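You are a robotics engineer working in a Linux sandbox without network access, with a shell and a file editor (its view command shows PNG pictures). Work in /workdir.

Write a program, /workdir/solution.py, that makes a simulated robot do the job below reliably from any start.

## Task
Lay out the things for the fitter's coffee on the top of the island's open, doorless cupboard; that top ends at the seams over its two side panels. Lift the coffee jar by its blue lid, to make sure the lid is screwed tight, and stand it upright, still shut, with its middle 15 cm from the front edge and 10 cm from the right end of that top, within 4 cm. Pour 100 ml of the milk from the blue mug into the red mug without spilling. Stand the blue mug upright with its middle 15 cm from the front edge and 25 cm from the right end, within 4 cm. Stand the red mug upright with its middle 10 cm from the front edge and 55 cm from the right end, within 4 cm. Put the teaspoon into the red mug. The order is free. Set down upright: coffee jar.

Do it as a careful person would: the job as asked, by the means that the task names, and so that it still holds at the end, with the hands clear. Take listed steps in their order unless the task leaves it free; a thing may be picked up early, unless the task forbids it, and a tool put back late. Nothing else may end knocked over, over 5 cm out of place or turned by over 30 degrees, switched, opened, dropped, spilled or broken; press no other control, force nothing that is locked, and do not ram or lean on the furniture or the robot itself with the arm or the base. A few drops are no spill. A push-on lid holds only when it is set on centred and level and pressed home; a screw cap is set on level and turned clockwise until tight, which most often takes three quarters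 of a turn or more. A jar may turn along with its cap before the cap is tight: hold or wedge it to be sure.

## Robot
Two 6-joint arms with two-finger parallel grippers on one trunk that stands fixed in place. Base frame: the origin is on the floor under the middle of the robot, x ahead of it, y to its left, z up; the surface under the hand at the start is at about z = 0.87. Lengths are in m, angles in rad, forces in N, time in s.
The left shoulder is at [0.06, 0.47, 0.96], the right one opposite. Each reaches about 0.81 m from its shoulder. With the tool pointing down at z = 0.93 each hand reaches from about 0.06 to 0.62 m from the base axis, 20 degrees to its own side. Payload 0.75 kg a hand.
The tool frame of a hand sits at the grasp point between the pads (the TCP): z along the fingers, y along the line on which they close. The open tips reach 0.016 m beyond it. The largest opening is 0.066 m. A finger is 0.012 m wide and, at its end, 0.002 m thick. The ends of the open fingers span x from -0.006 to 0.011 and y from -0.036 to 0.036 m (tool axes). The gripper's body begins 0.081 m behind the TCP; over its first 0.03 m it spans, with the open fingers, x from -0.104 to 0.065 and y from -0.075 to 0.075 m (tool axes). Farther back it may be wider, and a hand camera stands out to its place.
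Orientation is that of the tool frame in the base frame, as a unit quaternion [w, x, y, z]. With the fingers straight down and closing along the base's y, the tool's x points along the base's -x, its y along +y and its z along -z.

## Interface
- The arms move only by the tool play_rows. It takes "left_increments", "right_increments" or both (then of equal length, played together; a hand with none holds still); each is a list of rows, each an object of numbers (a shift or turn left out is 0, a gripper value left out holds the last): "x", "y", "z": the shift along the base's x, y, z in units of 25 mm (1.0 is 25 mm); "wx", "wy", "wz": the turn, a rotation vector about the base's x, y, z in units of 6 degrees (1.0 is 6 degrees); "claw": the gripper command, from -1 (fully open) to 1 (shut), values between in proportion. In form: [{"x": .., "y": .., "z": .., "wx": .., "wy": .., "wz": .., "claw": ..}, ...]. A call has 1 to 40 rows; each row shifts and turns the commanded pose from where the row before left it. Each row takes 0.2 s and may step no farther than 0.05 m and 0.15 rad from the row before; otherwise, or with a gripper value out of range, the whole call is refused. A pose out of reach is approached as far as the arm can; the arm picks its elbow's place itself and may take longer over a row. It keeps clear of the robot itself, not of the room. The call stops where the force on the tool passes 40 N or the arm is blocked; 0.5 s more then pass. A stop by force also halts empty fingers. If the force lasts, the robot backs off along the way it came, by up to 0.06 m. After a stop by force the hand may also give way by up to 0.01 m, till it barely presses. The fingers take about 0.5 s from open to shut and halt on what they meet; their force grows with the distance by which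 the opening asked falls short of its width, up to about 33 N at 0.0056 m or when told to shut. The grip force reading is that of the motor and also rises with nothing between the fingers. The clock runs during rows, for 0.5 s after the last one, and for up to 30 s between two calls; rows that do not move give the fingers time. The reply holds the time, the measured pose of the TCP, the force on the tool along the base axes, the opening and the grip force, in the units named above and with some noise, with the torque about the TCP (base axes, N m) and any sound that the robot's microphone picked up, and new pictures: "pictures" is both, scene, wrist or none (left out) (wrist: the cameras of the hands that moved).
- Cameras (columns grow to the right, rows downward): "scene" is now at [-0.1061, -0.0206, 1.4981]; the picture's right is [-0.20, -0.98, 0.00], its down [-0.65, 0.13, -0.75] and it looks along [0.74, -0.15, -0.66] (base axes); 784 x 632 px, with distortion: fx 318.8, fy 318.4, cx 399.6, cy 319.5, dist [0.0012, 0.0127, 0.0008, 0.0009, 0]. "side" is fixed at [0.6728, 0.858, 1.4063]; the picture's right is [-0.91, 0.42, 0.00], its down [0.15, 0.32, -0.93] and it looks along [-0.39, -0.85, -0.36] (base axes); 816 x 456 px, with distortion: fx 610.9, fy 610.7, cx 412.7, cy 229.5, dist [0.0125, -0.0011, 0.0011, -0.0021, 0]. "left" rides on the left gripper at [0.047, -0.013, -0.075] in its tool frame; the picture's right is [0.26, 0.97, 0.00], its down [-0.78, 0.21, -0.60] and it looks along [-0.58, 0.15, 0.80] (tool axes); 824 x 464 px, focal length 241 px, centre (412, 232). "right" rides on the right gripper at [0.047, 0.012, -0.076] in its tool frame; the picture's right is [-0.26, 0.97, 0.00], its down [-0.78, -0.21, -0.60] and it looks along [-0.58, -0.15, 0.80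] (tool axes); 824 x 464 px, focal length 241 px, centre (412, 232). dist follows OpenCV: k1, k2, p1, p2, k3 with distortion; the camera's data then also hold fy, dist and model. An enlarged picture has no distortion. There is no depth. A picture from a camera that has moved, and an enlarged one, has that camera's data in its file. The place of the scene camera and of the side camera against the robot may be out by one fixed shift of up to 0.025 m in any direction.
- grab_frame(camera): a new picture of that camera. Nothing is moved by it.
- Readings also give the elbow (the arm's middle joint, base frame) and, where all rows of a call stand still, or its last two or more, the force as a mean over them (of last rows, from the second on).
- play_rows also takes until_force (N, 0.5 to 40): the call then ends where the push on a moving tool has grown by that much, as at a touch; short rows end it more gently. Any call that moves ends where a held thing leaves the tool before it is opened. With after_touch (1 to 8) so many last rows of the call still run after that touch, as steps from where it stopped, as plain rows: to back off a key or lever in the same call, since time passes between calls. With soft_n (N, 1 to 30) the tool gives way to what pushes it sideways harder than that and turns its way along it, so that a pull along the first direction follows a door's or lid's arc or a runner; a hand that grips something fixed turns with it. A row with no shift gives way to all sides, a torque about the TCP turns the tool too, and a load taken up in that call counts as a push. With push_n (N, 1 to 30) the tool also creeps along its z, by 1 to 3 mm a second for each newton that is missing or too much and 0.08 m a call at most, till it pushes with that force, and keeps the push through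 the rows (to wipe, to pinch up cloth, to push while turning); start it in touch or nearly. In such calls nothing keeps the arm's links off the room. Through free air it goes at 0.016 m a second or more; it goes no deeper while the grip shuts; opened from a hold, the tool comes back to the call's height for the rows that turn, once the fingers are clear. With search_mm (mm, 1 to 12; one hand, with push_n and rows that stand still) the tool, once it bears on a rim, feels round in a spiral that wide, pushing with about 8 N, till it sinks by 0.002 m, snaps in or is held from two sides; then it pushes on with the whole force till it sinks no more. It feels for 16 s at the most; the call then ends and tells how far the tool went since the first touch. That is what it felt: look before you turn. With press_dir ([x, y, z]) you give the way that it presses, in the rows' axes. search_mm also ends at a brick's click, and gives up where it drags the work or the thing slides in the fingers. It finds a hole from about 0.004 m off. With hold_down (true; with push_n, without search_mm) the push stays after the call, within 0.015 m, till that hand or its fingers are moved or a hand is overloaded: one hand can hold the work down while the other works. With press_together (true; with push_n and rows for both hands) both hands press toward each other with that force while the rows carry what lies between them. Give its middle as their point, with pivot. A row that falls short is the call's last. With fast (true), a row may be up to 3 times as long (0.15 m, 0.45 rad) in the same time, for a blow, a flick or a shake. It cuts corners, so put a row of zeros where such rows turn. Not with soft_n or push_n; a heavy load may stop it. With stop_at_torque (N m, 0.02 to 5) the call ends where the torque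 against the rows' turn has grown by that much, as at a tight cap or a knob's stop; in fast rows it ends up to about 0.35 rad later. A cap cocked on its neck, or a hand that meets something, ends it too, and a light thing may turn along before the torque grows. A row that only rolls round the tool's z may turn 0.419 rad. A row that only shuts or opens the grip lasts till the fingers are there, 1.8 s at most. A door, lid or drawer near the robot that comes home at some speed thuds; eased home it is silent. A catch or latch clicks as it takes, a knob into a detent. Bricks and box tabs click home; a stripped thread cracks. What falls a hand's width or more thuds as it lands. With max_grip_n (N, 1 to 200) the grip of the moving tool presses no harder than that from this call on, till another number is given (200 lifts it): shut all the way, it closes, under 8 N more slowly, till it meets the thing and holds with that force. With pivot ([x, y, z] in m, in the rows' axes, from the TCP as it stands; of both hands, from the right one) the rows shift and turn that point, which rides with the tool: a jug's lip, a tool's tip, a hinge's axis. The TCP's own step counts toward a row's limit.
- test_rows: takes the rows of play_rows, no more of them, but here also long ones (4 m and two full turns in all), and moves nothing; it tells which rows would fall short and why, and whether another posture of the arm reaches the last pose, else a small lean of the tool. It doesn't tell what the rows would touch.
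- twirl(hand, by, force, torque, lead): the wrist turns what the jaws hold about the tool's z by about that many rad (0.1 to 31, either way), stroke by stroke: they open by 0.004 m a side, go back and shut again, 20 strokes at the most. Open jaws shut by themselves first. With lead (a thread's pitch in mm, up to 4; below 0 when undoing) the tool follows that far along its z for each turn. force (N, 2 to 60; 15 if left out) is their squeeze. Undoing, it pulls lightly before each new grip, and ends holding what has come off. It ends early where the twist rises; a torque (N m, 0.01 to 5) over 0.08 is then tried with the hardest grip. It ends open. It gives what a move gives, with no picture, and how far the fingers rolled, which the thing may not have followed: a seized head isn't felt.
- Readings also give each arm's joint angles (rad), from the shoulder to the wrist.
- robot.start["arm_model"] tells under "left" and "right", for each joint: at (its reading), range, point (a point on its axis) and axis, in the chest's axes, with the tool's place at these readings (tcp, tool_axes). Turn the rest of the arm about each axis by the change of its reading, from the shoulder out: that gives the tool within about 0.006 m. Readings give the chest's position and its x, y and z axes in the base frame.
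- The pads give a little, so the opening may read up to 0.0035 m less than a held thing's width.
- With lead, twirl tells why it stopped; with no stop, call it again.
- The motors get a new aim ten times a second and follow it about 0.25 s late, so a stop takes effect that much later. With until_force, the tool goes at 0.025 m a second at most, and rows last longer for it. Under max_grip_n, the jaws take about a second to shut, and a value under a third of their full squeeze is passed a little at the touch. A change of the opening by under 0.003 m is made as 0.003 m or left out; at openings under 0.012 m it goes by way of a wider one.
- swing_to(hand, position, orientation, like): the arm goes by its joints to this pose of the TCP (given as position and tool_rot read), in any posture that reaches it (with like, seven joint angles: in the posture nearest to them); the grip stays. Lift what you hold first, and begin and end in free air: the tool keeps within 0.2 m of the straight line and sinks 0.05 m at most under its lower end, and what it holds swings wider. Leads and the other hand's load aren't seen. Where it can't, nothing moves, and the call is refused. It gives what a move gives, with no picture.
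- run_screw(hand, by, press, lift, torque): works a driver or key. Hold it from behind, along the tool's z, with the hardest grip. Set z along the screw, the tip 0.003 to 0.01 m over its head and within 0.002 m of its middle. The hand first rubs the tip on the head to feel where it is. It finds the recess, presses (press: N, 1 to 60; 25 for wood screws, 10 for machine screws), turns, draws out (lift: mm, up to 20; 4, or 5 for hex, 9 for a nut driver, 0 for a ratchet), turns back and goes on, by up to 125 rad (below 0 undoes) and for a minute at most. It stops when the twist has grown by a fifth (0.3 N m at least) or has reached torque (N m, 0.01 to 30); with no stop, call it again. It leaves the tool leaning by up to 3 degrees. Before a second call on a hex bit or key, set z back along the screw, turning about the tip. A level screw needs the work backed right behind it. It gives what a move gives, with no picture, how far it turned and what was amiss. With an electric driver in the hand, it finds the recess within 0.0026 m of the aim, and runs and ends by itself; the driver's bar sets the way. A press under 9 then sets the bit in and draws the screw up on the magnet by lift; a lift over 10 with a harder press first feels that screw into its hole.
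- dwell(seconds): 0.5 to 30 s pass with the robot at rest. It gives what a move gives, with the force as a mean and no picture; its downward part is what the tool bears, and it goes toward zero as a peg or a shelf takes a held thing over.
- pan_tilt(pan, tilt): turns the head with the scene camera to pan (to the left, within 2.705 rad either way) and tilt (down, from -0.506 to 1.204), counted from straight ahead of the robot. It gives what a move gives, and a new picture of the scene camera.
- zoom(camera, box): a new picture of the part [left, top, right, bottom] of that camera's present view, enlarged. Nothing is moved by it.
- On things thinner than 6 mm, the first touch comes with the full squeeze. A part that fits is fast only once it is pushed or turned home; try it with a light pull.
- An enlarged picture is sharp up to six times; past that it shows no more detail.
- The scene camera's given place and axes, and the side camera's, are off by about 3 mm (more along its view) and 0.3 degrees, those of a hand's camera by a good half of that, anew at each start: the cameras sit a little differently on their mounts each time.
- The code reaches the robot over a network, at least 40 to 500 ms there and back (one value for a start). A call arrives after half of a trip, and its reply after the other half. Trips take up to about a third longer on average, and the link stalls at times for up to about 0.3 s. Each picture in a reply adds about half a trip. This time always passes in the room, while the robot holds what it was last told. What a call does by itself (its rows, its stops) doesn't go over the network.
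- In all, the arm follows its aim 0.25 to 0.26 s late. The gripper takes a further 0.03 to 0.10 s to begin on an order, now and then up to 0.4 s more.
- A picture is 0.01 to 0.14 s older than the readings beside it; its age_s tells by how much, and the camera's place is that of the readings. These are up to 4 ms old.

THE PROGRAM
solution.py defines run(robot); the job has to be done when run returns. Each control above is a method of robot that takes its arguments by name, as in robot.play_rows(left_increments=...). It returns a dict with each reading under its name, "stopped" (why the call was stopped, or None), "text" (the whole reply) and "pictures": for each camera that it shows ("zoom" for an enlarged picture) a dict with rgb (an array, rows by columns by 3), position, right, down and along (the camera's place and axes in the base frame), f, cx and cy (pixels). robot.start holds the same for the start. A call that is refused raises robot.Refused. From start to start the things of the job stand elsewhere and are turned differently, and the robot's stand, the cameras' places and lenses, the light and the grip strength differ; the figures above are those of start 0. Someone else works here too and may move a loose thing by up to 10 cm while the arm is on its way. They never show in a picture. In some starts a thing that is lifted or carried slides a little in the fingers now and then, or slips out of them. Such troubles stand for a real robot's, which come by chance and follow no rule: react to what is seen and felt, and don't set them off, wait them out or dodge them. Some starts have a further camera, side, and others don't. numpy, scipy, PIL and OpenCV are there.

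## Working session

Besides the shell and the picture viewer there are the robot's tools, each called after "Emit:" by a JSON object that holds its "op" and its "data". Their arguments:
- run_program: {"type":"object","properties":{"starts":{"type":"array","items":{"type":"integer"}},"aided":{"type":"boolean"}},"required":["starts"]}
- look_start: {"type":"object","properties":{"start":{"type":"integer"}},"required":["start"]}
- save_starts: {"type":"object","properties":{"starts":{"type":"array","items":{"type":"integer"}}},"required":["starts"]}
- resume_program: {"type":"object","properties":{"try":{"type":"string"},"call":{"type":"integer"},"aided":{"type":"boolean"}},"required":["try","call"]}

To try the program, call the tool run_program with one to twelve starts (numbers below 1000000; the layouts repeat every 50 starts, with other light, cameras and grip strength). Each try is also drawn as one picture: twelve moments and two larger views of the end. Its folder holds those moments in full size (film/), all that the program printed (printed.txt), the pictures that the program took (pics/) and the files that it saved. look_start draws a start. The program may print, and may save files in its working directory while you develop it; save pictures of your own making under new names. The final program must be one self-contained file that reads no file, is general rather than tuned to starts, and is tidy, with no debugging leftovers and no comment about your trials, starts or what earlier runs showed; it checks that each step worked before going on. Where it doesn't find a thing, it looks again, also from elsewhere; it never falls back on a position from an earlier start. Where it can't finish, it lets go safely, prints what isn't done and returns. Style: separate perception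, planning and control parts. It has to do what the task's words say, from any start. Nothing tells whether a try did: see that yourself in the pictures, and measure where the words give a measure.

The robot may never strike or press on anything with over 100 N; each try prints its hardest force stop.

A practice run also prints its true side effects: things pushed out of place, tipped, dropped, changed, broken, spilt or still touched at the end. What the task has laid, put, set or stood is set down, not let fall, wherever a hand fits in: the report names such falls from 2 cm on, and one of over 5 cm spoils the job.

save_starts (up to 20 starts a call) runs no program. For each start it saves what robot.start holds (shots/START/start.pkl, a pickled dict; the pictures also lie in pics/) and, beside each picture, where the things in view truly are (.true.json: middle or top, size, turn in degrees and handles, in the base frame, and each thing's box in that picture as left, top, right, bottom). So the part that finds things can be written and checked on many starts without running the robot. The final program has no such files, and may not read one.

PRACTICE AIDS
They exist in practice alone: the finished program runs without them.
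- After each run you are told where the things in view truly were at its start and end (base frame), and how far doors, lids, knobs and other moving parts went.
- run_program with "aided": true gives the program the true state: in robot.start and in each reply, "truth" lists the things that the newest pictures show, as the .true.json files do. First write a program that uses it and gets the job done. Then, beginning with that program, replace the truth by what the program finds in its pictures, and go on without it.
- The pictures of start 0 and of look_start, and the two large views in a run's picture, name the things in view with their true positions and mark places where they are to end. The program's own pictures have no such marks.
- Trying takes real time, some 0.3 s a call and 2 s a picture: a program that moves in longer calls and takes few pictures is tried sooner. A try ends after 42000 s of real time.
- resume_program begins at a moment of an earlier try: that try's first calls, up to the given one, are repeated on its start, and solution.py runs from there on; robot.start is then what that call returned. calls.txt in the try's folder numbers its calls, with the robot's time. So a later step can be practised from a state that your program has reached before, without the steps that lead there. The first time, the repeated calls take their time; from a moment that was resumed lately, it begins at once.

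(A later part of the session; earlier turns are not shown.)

```bash
cd /workdir && cat dev/src/b_see.py | head -480
```

```text
# ======================================================================================
# Perception
# ======================================================================================

# Corners of the open finger on the side of +y, in the tool frame: four at each of four sections.
FINGER = np.array([[x, 0.0331 + y, z] for z, xs, ys in (
    (0.016, (-0.0017, 0.0082), (0.0, 0.0021)),
    (-0.020, (-0.0146, 0.0150), (0.0035, 0.0190)),
    (-0.045, (-0.024, 0.023), (0.008, 0.040)),
    (-0.065, (-0.030, 0.018), (0.012, 0.050))) for x in xs for y in ys])


class View:
    """A picture with its camera."""

    def __init__(self, picture):
        self.rgb = np.asarray(picture["rgb"], np.float32)
        self.size = np.array(self.rgb.shape[1::-1])
        u, _, vt = np.linalg.svd(np.c_[picture["right"], picture["down"], picture["along"]])
        self.camera = pose(picture["position"], u @ vt)
        self.focal = np.array([picture["f"], picture.get("fy", picture["f"])])
        self.centre = np.array([picture["cx"], picture["cy"]]) - 0.5
        self.distortion = picture.get("dist")
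        self.hidden = np.zeros(self.rgb.shape[:2], np.float32)
        self.tints = {}

    def project(self, points):
        local = (points - place(self.camera)) @ axes_of(self.camera)
        flat = local[..., :2] / np.maximum(local[..., 2:], np.maximum(norm(local[..., None, :2]) / 7, 1e-3))
        if self.distortion is not None:
            k1, k2, p1, p2, k3 = self.distortion
            x, y = flat[..., 0], flat[..., 1]
            r = np.minimum(x * x + y * y, 4)
            gain = 1 + k1 * r + k2 * r ** 2 + k3 * r ** 3
            flat = np.stack([x * gain + 2 * p1 * x * y + p2 * (r + 2 * x * x),
                             y * gain + p1 * (r + 2 * y * y) + 2 * p2 * x * y], -1)
        return flat * self.focal + self.centre

    def scale(self, point):
        """Pixels to the metre at that point."""
        return self.focal[0] / max(0.02, (point - place(self.camera)) @ self.camera[:3, 2])

    def box(self, points):
        """The part of the picture that holds these points, as zoom takes it."""
        pixels = self.project(np.reshape(points, (-1, 3)))
        low = np.clip(pixels.min(0), 0, self.size - 40)
        return [int(v) for v in np.r_[low, np.clip(pixels.max(0), low + 40, self.size)]]

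    @staticmethod
    def sample(image, pixels, outside=0.0):
        rows = pixels.astype(np.float32).reshape(-1, pixels.shape[-2], 2)
        values = cv2.remap(image, rows, None, cv2.INTER_LINEAR, borderValue=(outside,) * 3)
        return values.reshape(pixels.shape[:-1] + image.shape[2:])

    def shows(self, pixels):
        inside = np.all((pixels > 3) & (pixels < self.size - 4), -1)
        return inside & (self.sample(self.hidden, pixels) < 0.5)

    def silhouette(self, points, margin=0):
        """The mask of a convex shape, given by points that lie close enough to follow it out of the picture."""
        mask = np.zeros(self.hidden.shape, np.float32)
        points = np.reshape(points, (-1, 3))
        points = points[unit(points - place(self.camera)) @ self.camera[:3, 2] > 0.15]
        if len(points):
            hull = cv2.convexHull(np.round(self.project(points)).astype(np.int32))
            cv2.fillConvexPoly(mask, hull, 1)
            cv2.polylines(mask, [hull], True, 1, max(1, 2 * int(np.ceil(margin))))
        return mask

    def hide(self, points, margin=0):
        self.hidden = np.maximum(self.hidden, self.silhouette(points, margin))

    def tint(self, colour):
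        if colour not in self.tints:
            r, g, b = np.moveaxis(cv2.GaussianBlur(self.rgb, (0, 0), 0.8), 2, 0)
            self.tints[colour] = (b - r if colour == "blue" else r - 2 * g + 0.6 * b) / (r + g + b + 40)
        return self.tints[colour]

    def painted(self, colour):
        """1 where the picture has that colour, 0 where not."""
        return np.clip((self.tint(colour) - (0.06 if colour == "blue" else 0.10)) / 0.08, 0, 1)


def find_mount(view, mount):
    """Where a hand's camera truly sits in the tool frame, from the outline of the open fingers."""
    grey, position = view.rgb.mean(2), place(mount).copy()

    def pixels_from(camera, points):
        view.camera = pose(camera, axes_of(mount))
        return view.project(points)

    for reach in (14, 10, 6, 4, 3, 3):
        points, normals = [], []
        for corners in (FINGER[:8], FINGER[:8] * [1, -1, 1]):
            pixels = pixels_from(position, corners)
            hull = cv2.convexHull(pixels.astype(np.float32), returnPoints=False)[:, 0]
            for i, j in np.sort(np.c_[hull, np.roll(hull, -1)]):
                side = pixels[j] - pixels[i]
                if i < 4 and norm(side) > 9:
                    normal = unit([side[1], -side[0]])
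                    shares = np.linspace(0.2, 0.8, 10) if j < 4 else np.linspace(0.06, 0.5, 10)
                    points += list(corners[i] + shares[:, None] * (corners[j] - corners[i]))
                    normals += [normal * np.sign(normal @ (pixels[i] - pixels.mean(0)))] * 10
        points, normals = np.array(points), np.array(normals)
        pixels, steps = pixels_from(position, points), np.arange(-reach - 2, reach + 2.1, 0.5)
        profile = view.sample(grey, pixels[:, None] + steps[:, None] * normals[:, None])
        rise = ndimage.gaussian_filter1d(profile, 1.5, axis=1, order=1) * (abs(steps) <= reach)
        offsets = peak_centre(rise, steps, steps[np.argmax(rise / (profile + 10), 1)], 2.1)
        slopes = np.stack([((pixels_from(position + 1e-5 * e, points) - pixels) * normals).sum(1) / 1e-5
                           for e in np.eye(3)], 1)
        position = position + robust_step(slopes, offsets, np.clip(rise.max(1) / 8, 0, 1), 0.15 * reach,
                                          place(mount) - position, np.full(3, 0.003))
    return pose(position, axes_of(mount))


def peak_centre(strength, steps, near, width):
    strength = strength * (abs(steps - near[:, None]) <= width)
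    strength = np.maximum(strength - 0.5 * strength.max(1, keepdims=True), 0)
    return (strength * steps).sum(1) / (strength.sum(1) + 1e-9)


def robust_step(slopes, offsets, weights, tolerance, prior, prior_sd):
    """Least squares that disregards offsets much farther off than the tolerance."""
    step = np.zeros(slopes.shape[1])
    for k in range(8):
        w = weights / (1 + ((offsets - slopes @ step) / (tolerance * (1 + 3 * 0.5 ** k))) ** 2) ** 2
        step = np.linalg.solve(slopes.T @ (w[:, None] * slopes) + np.diag(prior_sd ** -2.0),
                               slopes.T @ (w * offsets) + prior * prior_sd ** -2.0)
    return step


# ---- The top -------------------------------------------------------------------------

def find_top(view):
    """The top's pose from its front edge and the brown edges of its side panels, or None."""
    step = 0.002
    xs, ys = np.arange(0.10, 0.56, step), np.arange(-0.62, 0.46, step)
    width, panel = round(TOP_WIDTH / step), round(PANEL / step)

    def front_edge(yaw):
        """The board's face is a band a little darker than the top, with the dark opening below it."""
        frame = pose(TABLE * Z, about(Z, yaw))
        flat = view.sample(view.rgb, view.project(carried(frame, grid(xs, ys))))
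        rise = ndimage.gaussian_filter1d(np.log(flat.sum(2) + 30), 0.8, axis=0, order=1)
        rise = ndimage.uniform_filter1d(np.clip(rise, -0.3, 0.3), width, axis=1)
        edge = (rise[:-5] + 0.7 * rise[5:])[:-70].max(1)
        return edge.max(), np.argmax(edge) + 5, frame, flat

    plainness, front, frame, flat = max(map(front_edge, deg(np.arange(-6, 6.1, 0.5))), key=lambda e: e[0])
    band = flat[front + 4:front + 60]
    brown = np.median((band[..., 0] - band[..., 1]) / (band.sum(2) + 30), 0)
    strip = ndimage.uniform_filter1d(brown, panel)
    half, rights = panel // 2 + 1, np.arange(2 * panel, len(ys) - width - 2 * panel)
    right = (np.minimum(strip[rights - half], strip[rights + half])
             - np.maximum(strip[rights - half - panel], strip[rights + half + panel]))
    left = strip[rights + width - half] - strip[rights + width - half - panel]
    score = np.minimum(right, 0.025) + 0.5 * np.clip(left, 0, 0.015)
    if plainness < 0.06 or score.max() < 0.01:
        return None
    return frame @ pose((xs[front], ys[rights[np.argmax(score)]], 0))


# ---- Mugs and lid --------------------------------------------------------------------

def skin(kind):
    return np.vstack([circle(*ring) for ring in kind.profile])


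def around(name, p, margin):
    """Points that span a thing and some room round it."""
    return np.vstack([carried(p, circle(radius + margin, h)[::12] + x * X)
                      for x, radius, height in KINDS[name].posts for h in (-0.3 * margin, height + 0.3 * margin)])


def head_of(name):
    """The middle of a thing's upper face, in its own frame."""
    return Z * KINDS[name].profile[-1][1] if name != SPOON else Z * 0.008


def search_round(view, kind, feet):
    """The few feet, of those given, at which an upright thing of this kind best explains the colours."""
    (_, low), (_, high) = kind.profile[0], kind.profile[-1]
    radius = max(r for r, _ in kind.profile)
    toward = place(view.camera) - feet
    facing = np.arctan2(toward[:, 1], toward[:, 0])[:, None]
    side = np.arccos(np.clip(radius / norm(toward[:, :2]), 0, 0.95))[:, None]
    paint = view.painted(kind.colour)

    def share(*rings):
        pixels = view.project(feet[:, None] + np.concatenate([circle(*r) for r in rings], 1))
        shown = view.shows(pixels)
        return (view.sample(paint, pixels) * shown).sum(1) / (shown.sum(1) + 3)

    wall, whole = facing + side * np.linspace(-0.8, 0.8, 7), facing + deg(np.arange(0, 360, 30))
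    heights = low + (high - low) * np.array([0.15, 0.4, 0.65, 0.85])
    inside = [(radius - 0.002, h, wall) for h in heights]
    outside = [(radius + 0.008, h, facing + side * np.array([-1, 1])) for h in heights]
    outside += [(radius + 0.004, low - 0.005, wall), (radius + 0.008, high, np.pi + wall)]
    (outside if kind.lip else inside).append((radius - 0.011, high, whole))
    return best_few(feet, share(*inside) - share(*outside), 0.2, 0.03)


def search_near(view, kind, guess, within):
    """The few feet near a guess at which the thing's outline best meets the edges of its colour."""
    points, normals = outline(view, kind, guess)
    scale = view.scale(carried(guess, kind.profile[-1][1] * Z))
    slope = np.gradient(cv2.GaussianBlur(view.tint(kind.colour), (0, 0), 1.0))[::-1]
    slack = cv2.getStructuringElement(cv2.MORPH_ELLIPSE, (2 * int(0.0018 * scale) + 1,) * 2)
    steps = np.arange(-within, within + 0.001, 0.003)
    shifts = np.vstack([grid(steps, steps, z).reshape(-1, 3) for z in np.arange(-0.015, 0.016, 0.005)])
    angles, score = np.round(np.arctan2(normals[:, 1], normals[:, 0]) / deg(20)) * deg(20), 0
    for angle in np.unique(angles):
        fall = -slope[0] * np.cos(angle) - slope[1] * np.sin(angle)
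        aslant = abs(slope[1] * np.cos(angle) - slope[0] * np.sin(angle))
        edge = np.clip((fall - 2 * aslant - 0.003) / 0.006, 0, 1) * (1 - view.hidden)
        pixels = view.project(points[angles == angle] + shifts[:, None])
        score += view.sample(cv2.dilate(edge.astype(np.float32), slack), pixels).sum(1)
    return best_few(place(guess) + shifts, score / len(points), 0.1, 0.012)


def best_few(feet, score, least, apart):
    found = []
    while len(found) < 4 and score.max() > least:
        found.append(feet[np.argmax(score)])
        score[norm(feet - found[-1]) < apart] = 0
    return found


def best_fit(view, kind, feet, tilt_sd, height_sd):
    """The best fitting pose of a thing that stands near one of these feet, and how well it fits."""
    best = (None, 0.0)
    for foot in feet:
        best = max(best, fit_round(view, kind, pose(foot), tilt_sd, height_sd), key=lambda fit: fit[1])
        if best[1] > 0.6:
            break
    return best


def spaced(view, loop, count):
    """Points evenly spread in the picture along a closed loop, with their outward normals there."""
    loop = np.vstack([loop, loop[:1]])
    pixels = view.project(loop)
    sides = np.diff(pixels, axis=0)
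    lengths = norm(sides) + 1e-9
    reached = np.r_[0, np.cumsum(lengths)]
    wanted = (np.arange(count) + 0.5) / count * reached[-1]
    i = np.clip(np.searchsorted(reached, wanted) - 1, 0, len(lengths) - 1)
    points = loop[i] + ((wanted - reached[i]) / lengths[i])[:, None] * (loop[i + 1] - loop[i])
    normals = np.c_[sides[i, 1], -sides[i, 0]] / lengths[i, None]
    return points, normals * np.sign(np.sum(normals * (view.project(points) - pixels.mean(0))))


def outline(view, kind, p):
    """Points where the thing's colour ends, with normals that point out of the colour."""
    surface = carried(p, skin(kind))
    hull = cv2.convexHull(view.project(surface).astype(np.float32), returnPoints=False)[:, 0]
    points, normals = spaced(view, surface[hull], 160)
    if kind.lip and (place(view.camera) - place(p)) @ p[:3, 2] > kind.lip[1] + 0.02:
        lip, outward = spaced(view, carried(p, circle(*kind.lip)), 80)
        points, normals = np.vstack([points, lip]), np.vstack([normals, -outward])
    return points, normals


def colour_edges(view, colour, pixels, normals, reach):
    """How far along each normal the colour ends, and how plainly."""
    steps = np.arange(-reach - 2, reach + 2.1, 0.5)
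    rays = pixels[:, None] + steps[:, None] * normals[:, None]
    beside = 1.5 * np.c_[-normals[:, 1], normals[:, 0]][:, None]
    tint, rgb = (sum(view.sample(image, rays + k * beside) for k in (-1, 0, 1)) / 3
                 for image in (view.tint(colour), view.rgb))
    fall = -2 * ndimage.gaussian_filter1d(tint, 2, axis=1, order=1)
    best = np.argmax(fall * np.exp(-0.5 * (steps / (0.8 * reach)) ** 2) * (abs(steps) <= reach), 1)
    strength = fall[np.arange(len(best)), best]
    change = norm(ndimage.gaussian_filter1d(rgb, 1.5, axis=1, order=1))
    return peak_centre(change, steps, steps[best], 1.6), (strength > 0.008) * np.clip(strength / 0.025, 0, 1)


def fit_round(view, kind, guess, tilt_sd=0.1, height_sd=0.03):
    """The pose that lays the outline on the picture's edges, and the share of it that fits."""
    p, middle = guess, Z * (kind.profile[0][1] + kind.profile[-1][1]) / 2
    for reach in (0.015, 0.012, 0.008, 0.006, 0.005, 0.003, 0.002, 0.002, 0.0012, 0.0012):
        centre = carried(p, middle)
        points, normals = outline(view, kind, p)
        pixels, scale = view.project(points), view.scale(centre)
        offsets, weights = colour_edges(view, kind.colour, pixels, normals, np.clip(reach * scale, 2.5, 90))
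        shown = view.shows(pixels)
        motions = list(np.eye(3)) + [np.cross(p[:3, k], points - centre) for k in (0, 1)]
        slopes = np.stack([((view.project(points + 1e-5 * m) - pixels) * normals).sum(1) / 1e-5
                           for m in motions], 1)
        prior = np.r_[carried(guess, middle) - centre, np.cross(p[:3, 2], guess[:3, 2]) @ p[:3, :2]]
        tolerance = max(0.2 * reach * scale, 0.3)
        step = robust_step(slopes, offsets, weights * shown / (4 * tolerance) ** 2, tolerance, prior,
                           np.array([0.03, 0.03, height_sd, tilt_sd, tilt_sd]))
        p = shifted(turned(p, spin(p[:3, :2] @ step[3:]), centre), step[:3])
    fits = shown & (weights > 0.2) & (abs(offsets - slopes @ step) < max(0.0006 * scale, 0.7))
    return p, fits.sum() / max(shown.sum(), 0.7 * len(shown))


def fit_held(view, kind, expected):
    """Like fit_round, for a thing that may have slid down in the fingers."""
    best = (expected, 0.0)
    for slide in (0, 0.01, 0.02, 0.03):
        best = max(best, fit_round(view, kind, shifted(expected, -slide * Z), 0.1, 0.02), key=lambda fit: fit[1])
        if best[1] > 0.6:
            break
    return best


def lookalike_at(view, name, p, world):
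    """Whether another thing of the same colour fills the part of the picture where this one would be."""
    pixel = view.project(carried(p, [head_of(name)]))
    return any(view.sample(view.silhouette(carried(q, skin(KINDS[other]))), pixel)[0] > 0.5
               for other, q in world.without(name).things.items()
               if KINDS[name].colour and KINDS[other].colour == KINDS[name].colour)


def handle_votes(view, name, p):
    """For every 5 degrees of heading, how well a handle pointing that way suits the picture."""
    kind = KINDS[name]
    frames = p @ pose(axes=about(Z, deg(np.arange(0, 360, 5.0)) - heading(p)))
    loop = np.vstack([HANDLE, HANDLE + 0.004 * unit(HANDLE - (0.045, 0, 0.055))])
    pixels = view.project(carried(frames, loop))
    body = view.silhouette(carried(p, skin(kind)), 0.001 * view.scale(place(p)))
    clear = view.sample(body, pixels) < 0.5
    votes = clear * (1.5 * view.sample(view.painted(kind.colour), pixels) - 0.5)
    # Against its own mug a handle shows only by its shading.
    light = cv2.GaussianBlur(np.log(view.rgb.sum(2) + 30), (0, 0), 1.0)
    on, left, right = (view.sample(light, view.project(carried(frames, loop + y * Y)))
                       for y in (0, 0.010, -0.010))
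    in_front = ~clear & (frames[:, :3, 0] @ (place(view.camera) - place(p)) > 0)[:, None]
    votes += in_front * (0.6 * np.clip((on - np.maximum(left, right)) / 0.15, 0, 1) - 0.15)
    return (votes * view.shows(pixels)).sum(1)


def with_handle(p, votes):
    best = deg(5.0 * np.argmax(ndimage.gaussian_filter1d(votes, 1, mode="wrap")))
    return p @ pose(axes=about(Z, best - heading(p)))


def seen_through_mouth(view, p, points):
    """The pixels of points in or over a mug, and whether the picture shows them."""
    eye, pixels = carried(np.linalg.inv(p), place(view.camera)), view.project(carried(p, points))
    at_mouth = points + (eye - points) * (MUG_HEIGHT - points[..., 2:]) / (eye[2] - points[..., 2:])
    clear = (norm(at_mouth[..., :2]) < bore(MUG_HEIGHT) - 0.0012) | (points[..., 2] > MUG_HEIGHT)
    return pixels, clear & view.shows(pixels)


def far_wall(view, p):
    """The inside of a mug's far wall, unrolled: the rows' heights, the light, and what is in view."""
    eye = carried(np.linalg.inv(p), place(view.camera))
    heights = np.arange(0.08, 0.003, -0.00025)[:, None]
    wall = circle(bore(heights), heights, np.arctan2(-eye[1], -eye[0]) + deg(np.arange(-70, 71.0)))
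    pixels, shown = seen_through_mouth(view, p, wall)
    light = np.log(view.sample(view.rgb, pixels).mean(2) + 5)
    return heights[:, 0], ndimage.gaussian_filter1d(light, 2, axis=0), shown


def milk_level_from_afar(view, p):
    """The height at which the dark wall turns into the lighter milk, and how plain that is."""
    heights, light, shown = far_wall(view, p)
    shown = ndimage.minimum_filter1d(shown, 9, axis=0)
    rise = (np.clip(np.gradient(light, axis=0) / 0.02, -1, 1) * shown).sum(1) / (shown.sum(1) + 20)
    plainness = rise - 0.5 * ndimage.median_filter(rise, 41, mode="nearest")
    return heights[np.argmax(plainness)], plainness.max()


def milk_level_from_above(view, p):
    """The height of the milk by the dark band just over it, and how plain that is."""
    (heights, light, shown), k = far_wall(view, p), 24
    shown = shown[:-2 * k] & shown[2 * k:]
    darker = np.clip(np.minimum(light[:-2 * k], light[2 * k:]) - light[k:-k], -0.2, 0.3) / 0.15
    plainness = (darker * shown).sum(1) / (shown.sum(1) + 20)
    return heights[k + np.argmax(plainness)] - 0.0015, plainness.max()


# ---- The spoon -----------------------------------------------------------------------

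def spoon_part(first, last):
    """Points on a stretch of the spoon and just beside it, with weights that sum to 1 and to -1."""
    xs = np.arange(first, last, 0.002)
    half, height = (np.interp(xs, SPOON_LINES[:, 0], SPOON_LINES[:, k]) for k in (1, 2))
    end = SPOON_LINES[-1, 0] * np.sign(first)
    on = np.vstack([xyz(xs, k * np.maximum(half - 0.001, 0), height) for k in (-1, -0.5, 0, 0.5, 1)])
    beside = np.vstack([xyz(xs, k * (half + gap), height) for k in (-1, 1) for gap in (0.003, 0.006)]
                       + [xyz(k * end, np.linspace(-0.003, 0.003, 8), 0.005) for k in (1.04, 1.08)])
    return np.vstack([on, beside]), np.r_[np.full(len(on), 1 / len(on)), np.full(len(beside), -1 / len(beside))]


SPOON_PARTS = (spoon_part(-0.068, 0.023), spoon_part(0.026, 0.069))


def together(matches):
    """A match that is good only if every part matches."""
    return np.prod(np.maximum(matches, 0), 0) ** (1 / len(matches))


def metal(view, scale, valid):
    """1 where the picture has the sharp lights and darks of polished steel, 0 on plain wood."""
    light, shrink = np.log(view.rgb.sum(2) + 30), min(1.0, 500 / scale)
    small, share = (cv2.resize(image, None, fx=shrink, fy=shrink, interpolation=cv2.INTER_AREA)
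                    for image in (light, valid))
    share = (share > 0.99) + 1e-4
    nearby = np.divide(*(ndimage.gaussian_filter(image, 0.02 * scale * shrink) for image in (small * share, share)))
    wood = ndimage.median_filter(np.where(share > 1, small, nearby), max(5, int(0.05 * scale * shrink)))
    contrast = abs(cv2.GaussianBlur(light, (0, 0), 0.6) - cv2.resize(wood, tuple(view.size)))
    size = 2 * int(0.0015 * scale + 0.5) + 1
    contrast = cv2.morphologyEx(np.clip((contrast - 0.1) / 0.3, 0, 1), cv2.MORPH_CLOSE, np.ones((size, size)))
    return (contrast * valid + 0.15 * (1 - valid)).astype(np.float32)


def find_spoon(view, world, near=None, within=0.03):
    """The spoon lying on the top, anywhere or near a pose, and how well it fits."""
    board = grid(np.linspace(0.003, TOP_DEPTH - 0.01, 30), np.linspace(-0.1, TOP_WIDTH - 0.004, 70))
    valid = view.silhouette(carried(world.top, board)) * (1 - view.hidden)
    for name, p in world.without(SPOON).things.items():
        for x, radius, height in KINDS[name].posts:
            post = np.vstack([circle(radius + 0.002, h) for h in np.linspace(0, height, 6)]) + x * X
            valid *= 1 - view.silhouette(carried(p, post))
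    image = metal(view, view.scale(place(near) if near is not None else carried(world.top, (0.1, 0.3, 0))), valid)

    def search_round_about(p, reach):
        parts = [part for part in SPOON_PARTS if view.sample(valid, view.project(carried(p, part[0]))).mean() > 0.6]
        return match_spoon(view, image, parts or SPOON_PARTS, p, np.arange(-20, 21, 4.0), (-reach, reach), (-reach, reach))

    p, fit = search_round_about(near, within) if near is not None else match_spoon(
        view, image, SPOON_PARTS, world.top, np.arange(0, 360, 4.0), (-0.02, TOP_DEPTH - 0.035), (-0.05, TOP_WIDTH + 0.05))
    # Shadows blur the shape; the bowl is the end with more steel on it.
    either_way = p @ pose(axes=about(Z, np.array([0, np.pi])))
    bowls = view.project(carried(either_way, SPOON_PARTS[1][0][SPOON_PARTS[1][1] > 0]))
    if view.sample(valid, bowls).mean(1).min() > 0.8 and np.diff(view.sample(image, bowls).mean(1))[0] > 0.12:
        return search_round_about(either_way[1], 0.012)
    return p, fit


def match_spoon(view, image, parts, frame, yaws, x_range, y_range):
    """The best pose among these turns (in degrees) and shifts of a frame, and how well it fits."""
    step, reach = 0.002, 42
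    xs, ys = (np.arange(low - reach * step, high + reach * step, step) for low, high in (x_range, y_range))
    flat = view.sample(image, view.project(carried(frame, grid(xs, ys, 0.008))))

    def part_match(yaw, points, weights):
        cells = np.round((points @ about(Z, yaw).T)[:, :2] / step).astype(int) + reach
        template = np.zeros((2 * reach + 1,) * 2, np.float32)
        np.add.at(template, tuple(cells.T), weights)
        return cv2.matchTemplate(flat, template, cv2.TM_CCORR)

    best = (-1.0, None)
    for yaw in deg(yaws):
        match = together([part_match(yaw, *part) for part in parts])
        i, j = np.unravel_index(np.argmax(match), match.shape)
        if match[i, j] > best[0]:
            best = (match[i, j], frame @ pose((xs[i + reach], ys[j + reach], 0), about(Z, yaw)))
    return refine_spoon(view, image, parts, best[1])


def refine_spoon(view, image, parts, start):
    image = cv2.GaussianBlur(image, (0, 0), max(0.5, 0.0008 * view.scale(place(start))))

    def posed(v):
        return start @ pose((v[0], v[1], 0), about(Z, v[2] / 0.07))

    def misfit(v):
        return -together([view.sample(image, view.project(carried(posed(v), points))) @ weights
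                          for points, weights in parts])

    result = optimize.minimize(misfit, np.zeros(3), method="Nelder-Mead", options=dict(
        initial_simplex=np.vstack([np.zeros(3), 0.002 * np.eye(3)]), xatol=1e-4, fatol=1e-4))
    return posed(result.x), -result.fun


def swung_spoons(p):
    """The poses that a spoon may have come to by swinging and sliding in the pinch."""
    pinch = carried(p, SPOON_PINCH)
    return np.array([shifted(turned(p, about(p[:3, 2], sideways) @ about(p[:3, 1], down), pinch), out * p[:3, 0])
                     for down in deg(np.arange(-16, 35, 1.5)) for sideways in deg([-2, 0, 2]) for out in (0, 0.008)])


def find_held_spoon(before, view, poses):
    """The pose that best suits the edges which stayed put when the hand moved, and how well it does."""
    slopes = [np.stack(np.gradient(cv2.GaussianBlur(np.log(v.rgb.sum(2) + 60), (0, 0), 0.9)), -1) for v in (before, view)]
```

```bash
cd /workdir && cat dev/src/b_see.py | sed -n 480,530p; cat dev/src/d_arm.py
```

```text
    slopes = [np.stack(np.gradient(cv2.GaussianBlur(np.log(v.rgb.sum(2) + 60), (0, 0), 0.9)), -1) for v in (before, view)]
    alike = (unit(slopes[0] + 1e-9) * unit(slopes[1] + 1e-9)).sum(-1) ** 4
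    steady = np.clip((np.minimum(*map(norm, slopes)) * alike - 0.012) / 0.012, 0, 1).astype(np.float32)
    scale = view.scale(place(poses[0]))
    patch = np.ones((2 * int(0.0015 * scale) + 1,) * 2)
    view.hidden = cv2.dilate(view.hidden, patch)
    steady = cv2.morphologyEx(cv2.GaussianBlur(steady * (1 - view.hidden), (0, 0), 1.0), cv2.MORPH_CLOSE, patch)
    rim = view.project(carried(poses, np.vstack([SPOON_LINES[6:], SPOON_LINES[6:] * (1, -1, 1)])))
    outward, tip = rim - rim.mean(1, keepdims=True), [4, 5, 10, 11]

    def share(pixels):
        pixels = np.concatenate(pixels, 1)
        shown = view.shows(pixels)
        return (view.sample(steady, pixels) * shown).sum(1) / (shown.sum(1) + 2)

    inside = [rim - k * outward for k in (0.1, 0.3, 0.5, 0.7)]
    beside = share([rim + k * scale * unit(outward) for k in (0.002, 0.0035, 0.005)])
    # The handle is steady too; the bowl is that beyond which there is nothing more.
    reach = norm(rim[:, tip].mean(1) - view.project(carried(poses, SPOON_PINCH[None]))[:, 0])
    beyond = (share([ring[:, tip] for ring in inside]) * (reach > reach[:, None] + 0.012 * scale)).max(1)
    fits = share(inside) - 0.6 * beside - beyond
    return poses[np.argmax(fits)], fits.max()


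def standing_spoon_votes(view, p):
    """For every 5 degrees of heading, how plainly a straight handle leans that way on the red mug's rim."""
    outward = circle(1, 0, deg(np.arange(0, 360, 2.5)) - heading(p))[:, None]
    slopes = deg([58, 62, 66, 71])[:, None]
    up = (np.cos(slopes) * outward + np.sin(slopes) * Z)[:, :, None]
    points = (0.032 * outward[:, None] + MUG_HEIGHT * Z + np.linspace(-0.046, 0.034, 40)[:, None] * up).reshape(-1, 40, 3)
    pixels, shown = seen_through_mouth(view, p, points)
    scale = view.scale(carried(p, MUG_HEIGHT * Z))
    shown &= spatial.cKDTree(view.project(outline(view, KINDS[RED], p)[0])).query(pixels)[0] > 0.006 * scale
    across = unit(pixels[:, -1] - pixels[:, 0])[:, ::-1] * (scale, -scale)
    strips = pixels[:, :, None] + np.arange(-0.006, 0.0061, 0.0006)[:, None] * across[:, None, None]
    light = view.sample(cv2.GaussianBlur(np.log(view.rgb.sum(2) + 30), (0, 0), 1.0), strips)
    # In each of eight stretches the handle has two edges that run along it, one of either sign.
    rise = np.median(np.diff(light, axis=2).reshape(len(points), 8, 5, -1), 2)
    edges = np.clip(np.minimum(rise.max(2), -rise.min(2)) / 0.05 - 0.5, 0, 1)
    shown = shown.reshape(-1, 8, 5).all(2)
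    return ((edges * shown).sum(1) / np.maximum(shown.sum(1), 5)).reshape(72, -1).max(1)


# ======================================================================================
# Control
# ======================================================================================

SHIFT_UNIT, TURN_UNIT = 0.025, deg(6)
GRIP_WIDTHS = {JAR: (0.059, 0.0655), BLUE: (0.0015, 0.016), RED: (0.0015, 0.016), SPOON: (0.0015, 0.012)}
JOINT_STIFFNESS = np.array([43, 265, 227, 78, 37, 10.4])


class Arm:
    """Moves one arm, allowing for its soft joints and their friction, and works its camera."""

    def __init__(self, robot, side):
        self.robot, self.side, self.limb = robot, side, Limb(side)
        self.hand = Hand(self.limb)
        self.note(robot.start)
        self.command = self.q - np.mean(self.slack(self.q), 0)
        view = View(robot.start["pictures"][side])
        self.mount = find_mount(view, np.linalg.inv(self.read) @ view.camera)

    def note(self, reply):
        w, x, y, z = reply[self.side + "_tool_rot"]
        self.read = pose(reply[self.side + "_position"], Rotation.from_quat([x, y, z, w]).as_matrix())
        self.q = self.limb.inverse(self.read)[0]
        self.width, self.force = reply[self.side + "_grip_width"], reply[self.side + "_force"]

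    @property
    def tool(self):
        return self.limb.as_true(self.read)

    @property
    def load(self):
        return self.hand.thing_at(self.tool)

    def grips(self):
        """Whether the fingers stand as wide as the thing that they should hold."""
        least, most = GRIP_WIDTHS[self.hand.name]
        return least < self.width < most

    def slack(self, q):
        """The least and the most by which each joint comes to rest beyond its command."""
        tools = self.limb.forward(np.vstack([q, q + 1e-4 * np.eye(6)]))[1]
        weight = 9.8 * KINDS[self.hand.name].mass if self.hand.holding else 0
        sag = weight * (tools[0, 2, 3] - tools[1:, 2, 3]) / 1e-4 / JOINT_STIFFNESS
        reach = norm((place(tools[0]) - HAND * tools[0, :3, 2] - self.limb.shoulder)[:2])
        return (np.array([-3, -1, -3, -3, -3, -3]) * 1e-3 + np.minimum(1.6 * sag, 0.3 * sag),
                np.array([3, 80 * reach, 16, 3, 3, 3]) * 1e-3 + np.maximum(1.6 * sag, 0.3 * sag))

    def play(self, rows):
        for first in range(0, len(rows), 40):
            try:
                reply = self.robot.play_rows(**{self.side + "_increments": rows[first:first + 40]})
            except self.robot.Refused as refusal:
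                reply = {**self.robot.dwell(seconds=0.5), "stopped": refusal}
            self.note(reply)
            if reply["stopped"]:
                self.command = self.q - np.mean(self.slack(self.q), 0)
                if self.hand.holding and not self.grips():
                    raise Slip(f"the {self.hand.name} slipped out of the fingers")
                raise Halt(f"the {self.side} arm stopped: {reply['stopped']}")

    def send(self, commands, opening=None):
        """Play joint commands, the first of which is the present one."""
        corners, rows = self.limb.forward(np.array(commands))[1], []
        for start, end in zip(corners, corners[1:]):
            stages = np.concatenate([start[None], line(start, end, 0.048, 0.145)])
            steps = np.c_[np.diff(place(stages), axis=0) / SHIFT_UNIT, turn_between(stages[:-1], stages[1:]) / TURN_UNIT]
            rows += [dict(zip(("x", "y", "z", "wx", "wy", "wz"), map(float, step))) for step in steps]
        if opening is not None:
            rows[0]["claw"] = 1 - opening / 0.033
        self.command = commands[-1]
        self.play(rows)

    def follow(self, path, opening=None):
        """Each joint's command leads by its slack on the side toward which it moves."""
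        low, high = self.slack(self.q)
        beyond = np.clip(self.q - self.command, low, high)
        commands, share, passed = [self.q - beyond], (beyond - low) / (high - low), self.q
        for q in self.limb.joints(self.limb.drawn_into_reach(path)):
            moves = abs(q - passed) > 0.001
            share, passed = np.where(moves, q < passed, share), np.where(moves, q, passed)
            low, high = self.slack(q)
            commands.append(q - low - share * (high - low))
        self.send(commands, opening)

    def move(self, target, step=0.01, within=None, opening=None):
        """Go straight to a pose, and make up for what is missed till the tool is that near along its axes."""
        self.follow(line(self.tool, target, step, 0.08), opening)
        for _ in range(0 if within is None else 4):
            before = place(self.tool)
            if norm((before - place(target)) @ axes_of(target) / within) < 1:
                break
            self.follow(target[None])
            if norm(place(self.tool) - place(target)) > 0.007 and norm(place(self.tool) - before) < 0.002:
                raise Trouble(f"the {self.side} hand is held up")

    def touch_down(self, expected):
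        """Lower the tool till it stays behind its command, and ease the push; it should touch that far down."""
        start, height, way = self.limb.forward(self.command)[1], place(self.read)[2], 0.0
        for stage in (max(expected, 0) + 0.001,) + (0.003,) * 12:
            stages = line(shifted(start, -way * Z), shifted(start, -(way + stage) * Z), 0.003)
            self.send([self.command, *self.limb.inverse(stages)[0]])
            way += stage
            gone = height - place(self.read)[2]
            if way - gone > (0.002 if self.force[2] > 25 else 0.005):
                break
        else:
            raise Trouble("nothing was felt under the hand")
        for push in (0.002, 0, -0.002, -0.004):
            self.send([self.command, self.limb.inverse(shifted(start, -(gone + push) * Z))[0]])
            if self.force[2] < 15:
                break

    def relax(self):
        """Take the push off the tool, so that it doesn't jump when the fingers move."""
        self.send([self.command, self.q - np.mean(self.slack(self.q), 0)])

    def set_fingers(self, opening):
        self.play([{"claw": 1 - opening / 0.033}, {}, {}])

    def look(self, points):
        """An enlarged picture from the hand's camera of these points."""
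        whole = View(self.robot.start["pictures"][self.side])
        whole.camera = self.tool @ self.mount
        view = View(self.robot.zoom(camera=self.side, box=whole.box(points))["pictures"]["zoom"])
        view.camera = whole.camera
        finger = FINGER + (self.width / 2 - 0.0331) * Y
        for side in (1, -1):
            view.hide(carried(self.tool, finger * (1, side, 1)), 0.001 * view.scale(place(self.tool)))
        return view

    def hide_in(self, view):
        """Mark what the arm and its load cover in a picture from the head."""
        elbow = self.limb.forward(self.q)[0] - self.limb.offset
        wrist = place(self.tool) - HAND * self.tool[:3, 2]
        for *centre, radius in np.vstack([replace(self.hand, holding=False).sweeps(self.tool[None]),
                                          balls(np.linspace(elbow, self.limb.shoulder, 6), 0.055),
                                          balls(np.linspace(elbow, (elbow + wrist) / 2, 4), 0.062)]):
            if (centre - place(view.camera)) @ view.camera[:3, 2] > 0.05:
                pixel = tuple(int(v) for v in view.project(centre))
                cv2.circle(view.hidden, pixel, int((radius + 0.008) * view.scale(centre)), 1, -1)
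        if self.hand.holding:
            view.hide(around(self.hand.name, self.load, 0.01))

    def correct(self, seen, known):
        """What the hand found at the first pose truly is at the second."""
        self.limb.learn(self.read, known @ np.linalg.inv(seen) @ self.tool)


class Head:
    """Works the scene camera."""

    def __init__(self, robot):
        self.robot, self.too_high, self.whole = robot, 0.0, None

    def aim(self, pan, tilt):
        self.whole = self.view_of(self.robot.pan_tilt(pan=pan, tilt=tilt)["pictures"]["scene"])

    def look(self, points):
        return self.view_of(self.robot.zoom(camera="scene", box=self.whole.box(points))["pictures"]["zoom"])

    def view_of(self, picture):
        view = View(picture)
        view.camera = shifted(view.camera, -self.too_high * Z)
        return view
```

```bash
cd /workdir && sed -n 1,330p dev/src/c_plan.py
```

```text
# ======================================================================================
# Planning
# ======================================================================================

UPPER_ARM, FOREARM, HAND = np.array([0.06, 0, 0.3]), 0.3, 0.2
LONGEST_STRETCH = 0.592  # from shoulder to wrist; a straight arm jams
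TOOL_AT_REST = np.array([[0, 0, 1], [0, 1, 0], [-1, 0, 0.0]])
DOWN = np.diag([-1.0, 1, -1])
FINGERTIP = np.array([0.0032, 0, 0.016])
# Joints: turn, shoulder, elbow, roll, pitch, twist. The least pitch keeps the wrist bent.
JOINT_LOW = np.array([-2.0, -1.7, 0.0, -2.6, 0.28, -2.98])
JOINT_HIGH = np.array([2.0, 1.2, 2.95, 2.6, 2.15, 2.98])
OPENING = {JAR: 0.066, BLUE: 0.033, RED: 0.033, SPOON: 0.033}
LIFT = 0.02
HANDLES_AWAY = {BLUE: deg(-70), RED: deg(120)}  # headings at which they are least in the way
PINCH_DEPTH = 0.04  # of the fingertips under a mug's rim; the milk stands lower


@dataclass(frozen=True)
class Margins:
    stretch: float  # the farthest that the wrist may be from the shoulder
    gap: float      # the least room round the hand and what it holds
    joint: float


ROOMY, TIGHT = Margins(0.580, 0.012, 0.08), Margins(0.589, 0.006, 0.0)


class Limb:
    """An arm's kinematics, and how its readings differ from what the scene camera sees."""

    def __init__(self, side):
        self.side = side
        self.shoulder = np.array([0.06, 0.47 if side == "left" else -0.47, 0.96])
        self.rest = pose(self.shoulder * (1, 1.08, 1) + (0.21, 0, 0.20), DOWN)
        self.offset, self.slant = np.zeros(3), np.eye(3)
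        self.usual_error, self.sighted = (self.offset, self.slant), False  # with the hand empty
        self.failures = []  # the names and grips with which it has had trouble

    def as_read(self, true):
        return pose(place(true) + self.offset, self.slant @ axes_of(true))

    def as_true(self, read):
        return pose(place(read) - self.offset, self.slant.T @ axes_of(read))

    def learn(self, read, true):
        self.offset, self.slant = place(read) - place(true), axes_of(read) @ axes_of(true).T

    def distance(self, points):
        return norm((points + self.offset - self.shoulder)[..., :2])

    def forward(self, q):
        """The elbow's place and the tool's pose, as read."""
        q = np.moveaxis(q, -1, 0)
        upper = about(Z, q[0]) @ about(Y, q[1])
        fore = upper @ about(Y, q[2] - np.pi / 2)
        hand = fore @ about(X, q[3]) @ about(Y, q[4]) @ about(X, q[5])
        elbow = self.shoulder + upper @ UPPER_ARM
        return elbow, pose(elbow + FOREARM * fore[..., 0] + HAND * hand[..., 0], hand @ TOOL_AT_REST)

    def inverse(self, read):
        """The joint angles, and the wrist's distance from the shoulder."""
        wrist = place(read) - HAND * read[..., :3, 2] - self.shoulder
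        upper, crank, stretch = norm(UPPER_ARM), np.arctan2(UPPER_ARM[0], UPPER_ARM[2]), norm(wrist)
        bend = np.arccos(np.clip((stretch ** 2 - upper ** 2 - FOREARM ** 2) / (2 * upper * FOREARM), -1, 1))
        turn = np.arctan2(wrist[..., 1], wrist[..., 0])
        shoulder = (np.arctan2(norm(wrist[..., :2]), wrist[..., 2]) - crank
                    - np.arctan2(FOREARM * np.sin(bend), upper + FOREARM * np.cos(bend)))
        fore = about(Z, turn) @ about(Y, shoulder + bend + crank - np.pi / 2)
        m = np.swapaxes(fore, -1, -2) @ axes_of(read) @ TOOL_AT_REST.T
        return np.stack([turn, shoulder, bend + crank, np.arctan2(m[..., 1, 0], -m[..., 2, 0]),
                         np.arccos(np.clip(m[..., 0, 0], -1, 1)),
                         np.arctan2(m[..., 0, 1], m[..., 0, 2])], -1), stretch

    def joints(self, tools):
        return self.inverse(self.as_read(tools))[0]

    def drawn_into_reach(self, tools):
        read = self.as_read(tools)
        wrist = place(read) - HAND * read[..., :3, 2] - self.shoulder
        return shifted(tools, unit(wrist) * np.minimum(LONGEST_STRETCH - norm(wrist), 0)[..., None])

    def strain(self, tools, margins):
        """0 for an easy pose, more near the arm's limits, infinite beyond them."""
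        q, stretch = self.inverse(self.as_read(tools))
        room = np.minimum(q - JOINT_LOW, JOINT_HIGH - q).min(-1)
        cost = np.maximum(stretch - 0.555, 0) / 0.03 + np.maximum(0.25 - room, 0) / 0.25
        return np.where((stretch <= margins.stretch) & (room >= margins.joint), cost, np.inf)

    def leaned_into_reach(self, tool):
        outward = place(tool) - self.shoulder
        leaned = turned(tool, about(unit(np.cross(outward, Z)), deg(np.arange(0, 46, 2.0))), place(tool))
        return leaned[np.argmin(10 * np.minimum(self.strain(leaned, ROOMY), 9) + 2.0 * np.arange(len(leaned)))]

    def overlooking(self, point, back, height):
        """The tool above a point and short of it, with its camera turned toward it."""
        outward = unit((point - self.shoulder) * (1, 1, 0))
        axes = about(Z, np.arctan2(outward[1], outward[0])) @ DOWN
        return self.leaned_into_reach(pose(point + height * Z - back * outward, axes))

    def joint_path(self, start, end):
        first, last = self.joints(start), self.joints(end)
        count = int(max(abs(last - first).max() / 0.1, norm(place(end) - place(start)) / 0.02)) + 1
        return self.as_true(self.forward(np.linspace(first, last, count + 1)[1:])[1])


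# ---- Room ----------------------------------------------------------------------------
# Whatever moves is a set of balls (x, y, z, radius), whatever stands a set of posts.

def balls(points, radius):
    points = np.reshape(points, (-1, 3))
    return np.c_[points, np.full(len(points), radius)]


def finger_balls(opening):
    return np.array([[x, side * (opening / 2 + out), z, radius] for side in (-1, 1) for x, out, z, radius in (
        (0.003, 0.001, 0.010, 0.006), (0, 0.008, -0.015, 0.016), (0, 0.012, -0.04, 0.021), (0, 0.012, -0.065, 0.024))])


def thing_balls(name):
    if name == SPOON:
        return np.array([[x, 0, 0.007, radius] for x, radius, _ in KINDS[SPOON].posts])
    around = deg(np.arange(0, 360, 22.5))
    rings = [circle(0.036, h, around) for h in (0.004, 0.05, 0.091)] + [circle(0.018, 0.004, around[::2])]
    return np.vstack([balls(rings[:3], 0.004), balls(rings[3], 0.004)] + [balls(HANDLE, 0.007)] * (name in MUGS))


HAND_BALLS = np.vstack([balls(grid((-0.092, -0.045, 0.005, 0.053), (-0.063, -0.02, 0.02, 0.063), -0.093), 0.012),
                        balls(grid((-0.084, 0.045), (-0.03, 0.03), -0.135), 0.02),
                        [[0.047, 0, -0.08, 0.026], [0, 0, -0.15, 0.055], [0, 0, -HAND, 0.055]]])


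def placed_balls(poses, local):
    centres = carried(poses, local[:, :3])
    return np.concatenate([centres, np.broadcast_to(local[:, 3:], centres.shape[:-1] + (1,))], -1)


def gap_to_things(spheres, things):
    gap = np.full(spheres.shape[:-2], 1.0)
    for name, p in things.items():
        for x, radius, height in KINDS[name].posts:
            beside = norm(spheres[..., :2] - carried(p, x * X)[:2]) - radius
            above = spheres[..., 2] - TABLE - height
            outside = np.hypot(np.maximum(beside, 0), np.maximum(above, 0))
            gap = np.minimum(gap, (outside + np.minimum(np.maximum(beside, above), 0) - spheres[..., 3]).min(-1))
    return gap


def gap_to_clutter(spheres, world):
    """The fitter's tools lie behind the top and on the worktop to its left."""
    x, y, z = np.moveaxis(world.on_top(spheres[..., :3]), -1, 0)
    behind = np.maximum(TOP_DEPTH + 0.035 - x, z - 0.06)
    to_the_left = np.maximum(np.maximum(0.2 - x, TOP_WIDTH + 0.09 - y), z - 0.09)
    return (np.minimum(behind, to_the_left) - spheres[..., 3]).min(-1)


@dataclass
class Hand:
    """A hand that holds the named thing, is about to take it or has just let go of it, or is free."""
    limb: Limb
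    name: str = None
    grip: np.ndarray = None  # the tool's pose in the thing's frame
    holding: bool = False

    def thing_at(self, tools):
        return tools @ np.linalg.inv(self.grip)

    def parts(self, tools):
        """The balls of the arm and the hand's body, and those of the fingers and their load."""
        elbow = self.limb.forward(self.limb.joints(tools))[0] - self.limb.offset
        wrist = place(tools) - HAND * tools[..., :3, 2]
        forearm = np.stack([wrist + share * (elbow - wrist) for share in (0.2, 0.4, 0.6, 0.8)], -2)
        forearm = np.concatenate([forearm, np.full(forearm.shape[:-1] + (1,), 0.045)], -1)
        opening = 0.01 if self.holding and self.name != JAR else OPENING.get(self.name, 0.066)
        front = [placed_balls(tools, finger_balls(opening))]
        if self.holding:
            front.append(placed_balls(self.thing_at(tools), thing_balls(self.name)))
        return np.concatenate([placed_balls(tools, HAND_BALLS), forearm], -2), np.concatenate(front, -2)

    def gap(self, tools, world):
        body, front = self.parts(tools)
        others = world.without(self.name).things
        return np.min([gap_to_things(body, others if self.holding else world.things),
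                       gap_to_things(front, others), (body[..., 2] - body[..., 3] - TABLE).min(-1),
                       gap_to_clutter(body, world), gap_to_clutter(front, world)], 0)

    def room_along(self, path, world, margins):
        """The gaps along a path that is in reach and clear, else None; it may keep the gap that it starts with."""
        if not np.isfinite(self.limb.strain(path[1:], margins)).all():
            return None
        if abs(np.diff(self.limb.joints(path), axis=0)).max() > 0.6:
            return None
        gaps = self.gap(path, world)
        return gaps if gaps.min() >= min(margins.gap, gaps[0] - 0.001) else None

    def can_follow(self, path, world, margins):
        return self.room_along(path, world, margins) is not None

    def sweeps(self, path):
        return np.concatenate(self.parts(path), -2).reshape(-1, 4)


def travel_path(limb, start, end, rise, drop):
    """Straight up from the start, across by the joints, and straight down to the end."""
    high_start, high_end = (limb.leaned_into_reach(shifted(p, by * Z)) if by else p
                            for p, by in ((start, rise), (end, drop)))
    return np.concatenate([start[None], line(start, high_start), limb.joint_path(high_start, high_end),
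                           line(high_end, end)])


def low_tilt(hand, path):
    """How far a held mug is tilted while it is near the top; infinite if a load tips or sinks on the way."""
    if not hand.holding:
        return 0.0
    things = hand.thing_at(path)
    lowest = carried(things, thing_balls(hand.name)[:, :3])[..., 2].min(1)
    tilts = tilt_of(things) * (hand.name != SPOON)
    if tilts.max() > max(deg(30), tilts[[0, -1]].max() + deg(3)) or lowest.min() < lowest[[0, -1]].min() - 0.005:
        return np.inf
    return np.max(tilts * (lowest < TABLE + 0.065))


def plan_travel(hand, start, end, world, margins):
    """The lowest way that is level and gives things a wide berth, else the one that comes nearest to that."""
    best, least, berth = None, np.inf, 0.022 if hand.holding and hand.name != SPOON else 0.04
    for rise, drop in sorted(itertools.product((0, 0.03, 0.06, 0.1, 0.14), repeat=2), key=sum):
        path = travel_path(hand.limb, start, end, rise, drop)
        lack = 0.04 * low_tilt(hand, path)
        gaps = hand.room_along(path, world, margins) if lack < least else None
        if gaps is not None:
            wanted = np.minimum(*(gaps[k] + 0.25 * norm(place(path) - place(path[k])) for k in (0, -1)))
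            lack = max(lack, (np.minimum(wanted, berth) - gaps).max())
            if lack < least - 0.003:
                best, least = path, lack
            if least < 0.005:
                break
    return best


# ---- Grips ---------------------------------------------------------------------------

def tool_with_tips_at(point, closing, lean):
    """The tool closing along that level direction, leaned about it from straight down."""
    along = about(closing, lean) @ -Z
    axes = np.c_[np.cross(closing, along), closing, along]
    return pose(point - axes @ FINGERTIP, axes)


@functools.lru_cache(None)
def grips_of(name, to_tip):
    """Tool poses in the frame of a thing that is to be tipped or only moved, and what each costs."""
    grips = []
    if name == JAR:
        for azimuth, lean in itertools.product(range(0, 360, 15), (9, 20, 32)):
            tips = (LID_FOOT + 0.006) * Z + 0.003 * np.sin(deg(lean)) * about(Z, deg(azimuth)) @ X
            grips.append((tool_with_tips_at(tips, about(Z, deg(azimuth)) @ Y, -deg(lean)), (lean / 25) ** 2))
    elif name == SPOON:
        tips = SPOON_PINCH - 0.0055 * Z if to_tip else SPOON_ARCH - 0.007 * Z
        grips = [(tool_with_tips_at(tips, Y, deg(lean)), (lean / 30) ** 2) for lean in range(-45, 46, 15)]
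    else:
        # The fingers pinch the wall, well away from the handle; so is the lip across from them.
        azimuths = range(60, 121, 15) if to_tip else range(60, 181, 15)
        leans = (0, -10, 10) if to_tip else (0, -10, 10, -20, 20, -28, 28, -35, 35)
        for azimuth, sense, side, lean in itertools.product(azimuths, (1, -1), (1, -1), leans):
            outward = about(Z, deg(sense * azimuth)) @ X
            depth = PINCH_DEPTH - 0.0003 * abs(lean)
            along = about(side * outward, deg(lean)) @ -Z
            tips = (MUG_RADIUS - MUG_WALL / 2 - 0.0004) * outward + MUG_HEIGHT * Z + depth * along * (0.6, 0.6, 1)
            grips.append((tool_with_tips_at(tips, side * outward, deg(lean)),
                          abs(lean) / 12 + 0.3 * (azimuth > 120) + 0.3 * (azimuth < 75)))
    return np.array([g for g, _ in grips]), np.array([c for _, c in grips])


def backed_off(name, tools, more=0.0):
    """Where the fingers are just clear of the thing, or that much farther off."""
    if name == JAR:
        return shifted(tools, (0.035 + more) * Z)
    return shifted(tools, -((0.04 if name == SPOON else PINCH_DEPTH + 0.013) + more) * tools[..., :3, 2])


def hover_pose(hand, tool):
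    """Where the hand's camera has a good view of the thing."""
    return hand.limb.leaned_into_reach(backed_off(hand.name, tool, 0.05 if hand.name == SPOON else 0.033))


def stop_cost(hand, tools, world, margins):
    """What it costs to take or leave a thing with the tool at these poses."""
    stages = (tools, backed_off(hand.name, tools), shifted(tools, LIFT * Z))
    cost = np.max([hand.limb.strain(stage, margins) for stage in stages], 0)
    able = np.isfinite(cost)
    if able.any():
        gap = np.min([replace(hand, holding=False).gap(stage[able], world) for stage in stages[:2]], 0)
        cost[able] += np.where(gap < margins.gap, np.inf, np.maximum(0.035 - gap, 0) / 0.02)
    return cost


def near_edge(spoons, world):
    """Whether a finger that closes along the top, at the end of the spoon's handle, might catch on the edge."""
    fingers = carried(spoons, SPOON_PINCH + np.outer((0.5, -0.5), OPENING[SPOON] * Y))
    return world.on_top(fingers)[..., 0].min(-1) < 0.012


def picks(limb, name, world, to_tip):
    """The ways to take a thing, cheapest first."""
    if name == SPOON and to_tip and near_edge(world.things[SPOON], world):
        return []
    grips, costs = grips_of(name, to_tip)
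    costs = costs + stop_cost(Hand(limb, name), world.things[name] @ grips, world, ROOMY)
    for failed, grip in limb.failures:
        costs += 1.5 * (failed == name) * (norm(turn_between(grips, grip)) < deg(14 if name == SPOON else 35))
    if name == RED and STANDING in world.things:
        pinches = place(np.linalg.inv(world.things[STANDING]) @ world.things[RED] @ grips)
        costs[abs(np.arctan2(pinches[:, 1], pinches[:, 0])) < deg(75)] = np.inf
    return [(costs[i], Hand(limb, name, grips[i], True)) for i in np.argsort(costs) if np.isfinite(costs[i])]


def plan_approach(hand, world, margins):
    """From rest to the hovering pose, if the way on to the thing is clear too."""
    tool = world.things[hand.name] @ hand.grip
    hover = hover_pose(hand, tool)
    if not replace(hand, holding=False).can_follow(line(hover, backed_off(hand.name, tool), 0.01), world, TIGHT):
        return None
    return plan_travel(Hand(hand.limb), hand.limb.as_true(hand.limb.rest), hover, world, margins)


# ---- Errands: what a hand is to do with the thing that it has taken ---------------------
# options(hand, start, world, margins) gives ways to end with their costs; path(...) the way to one.

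@dataclass
class Put:
```

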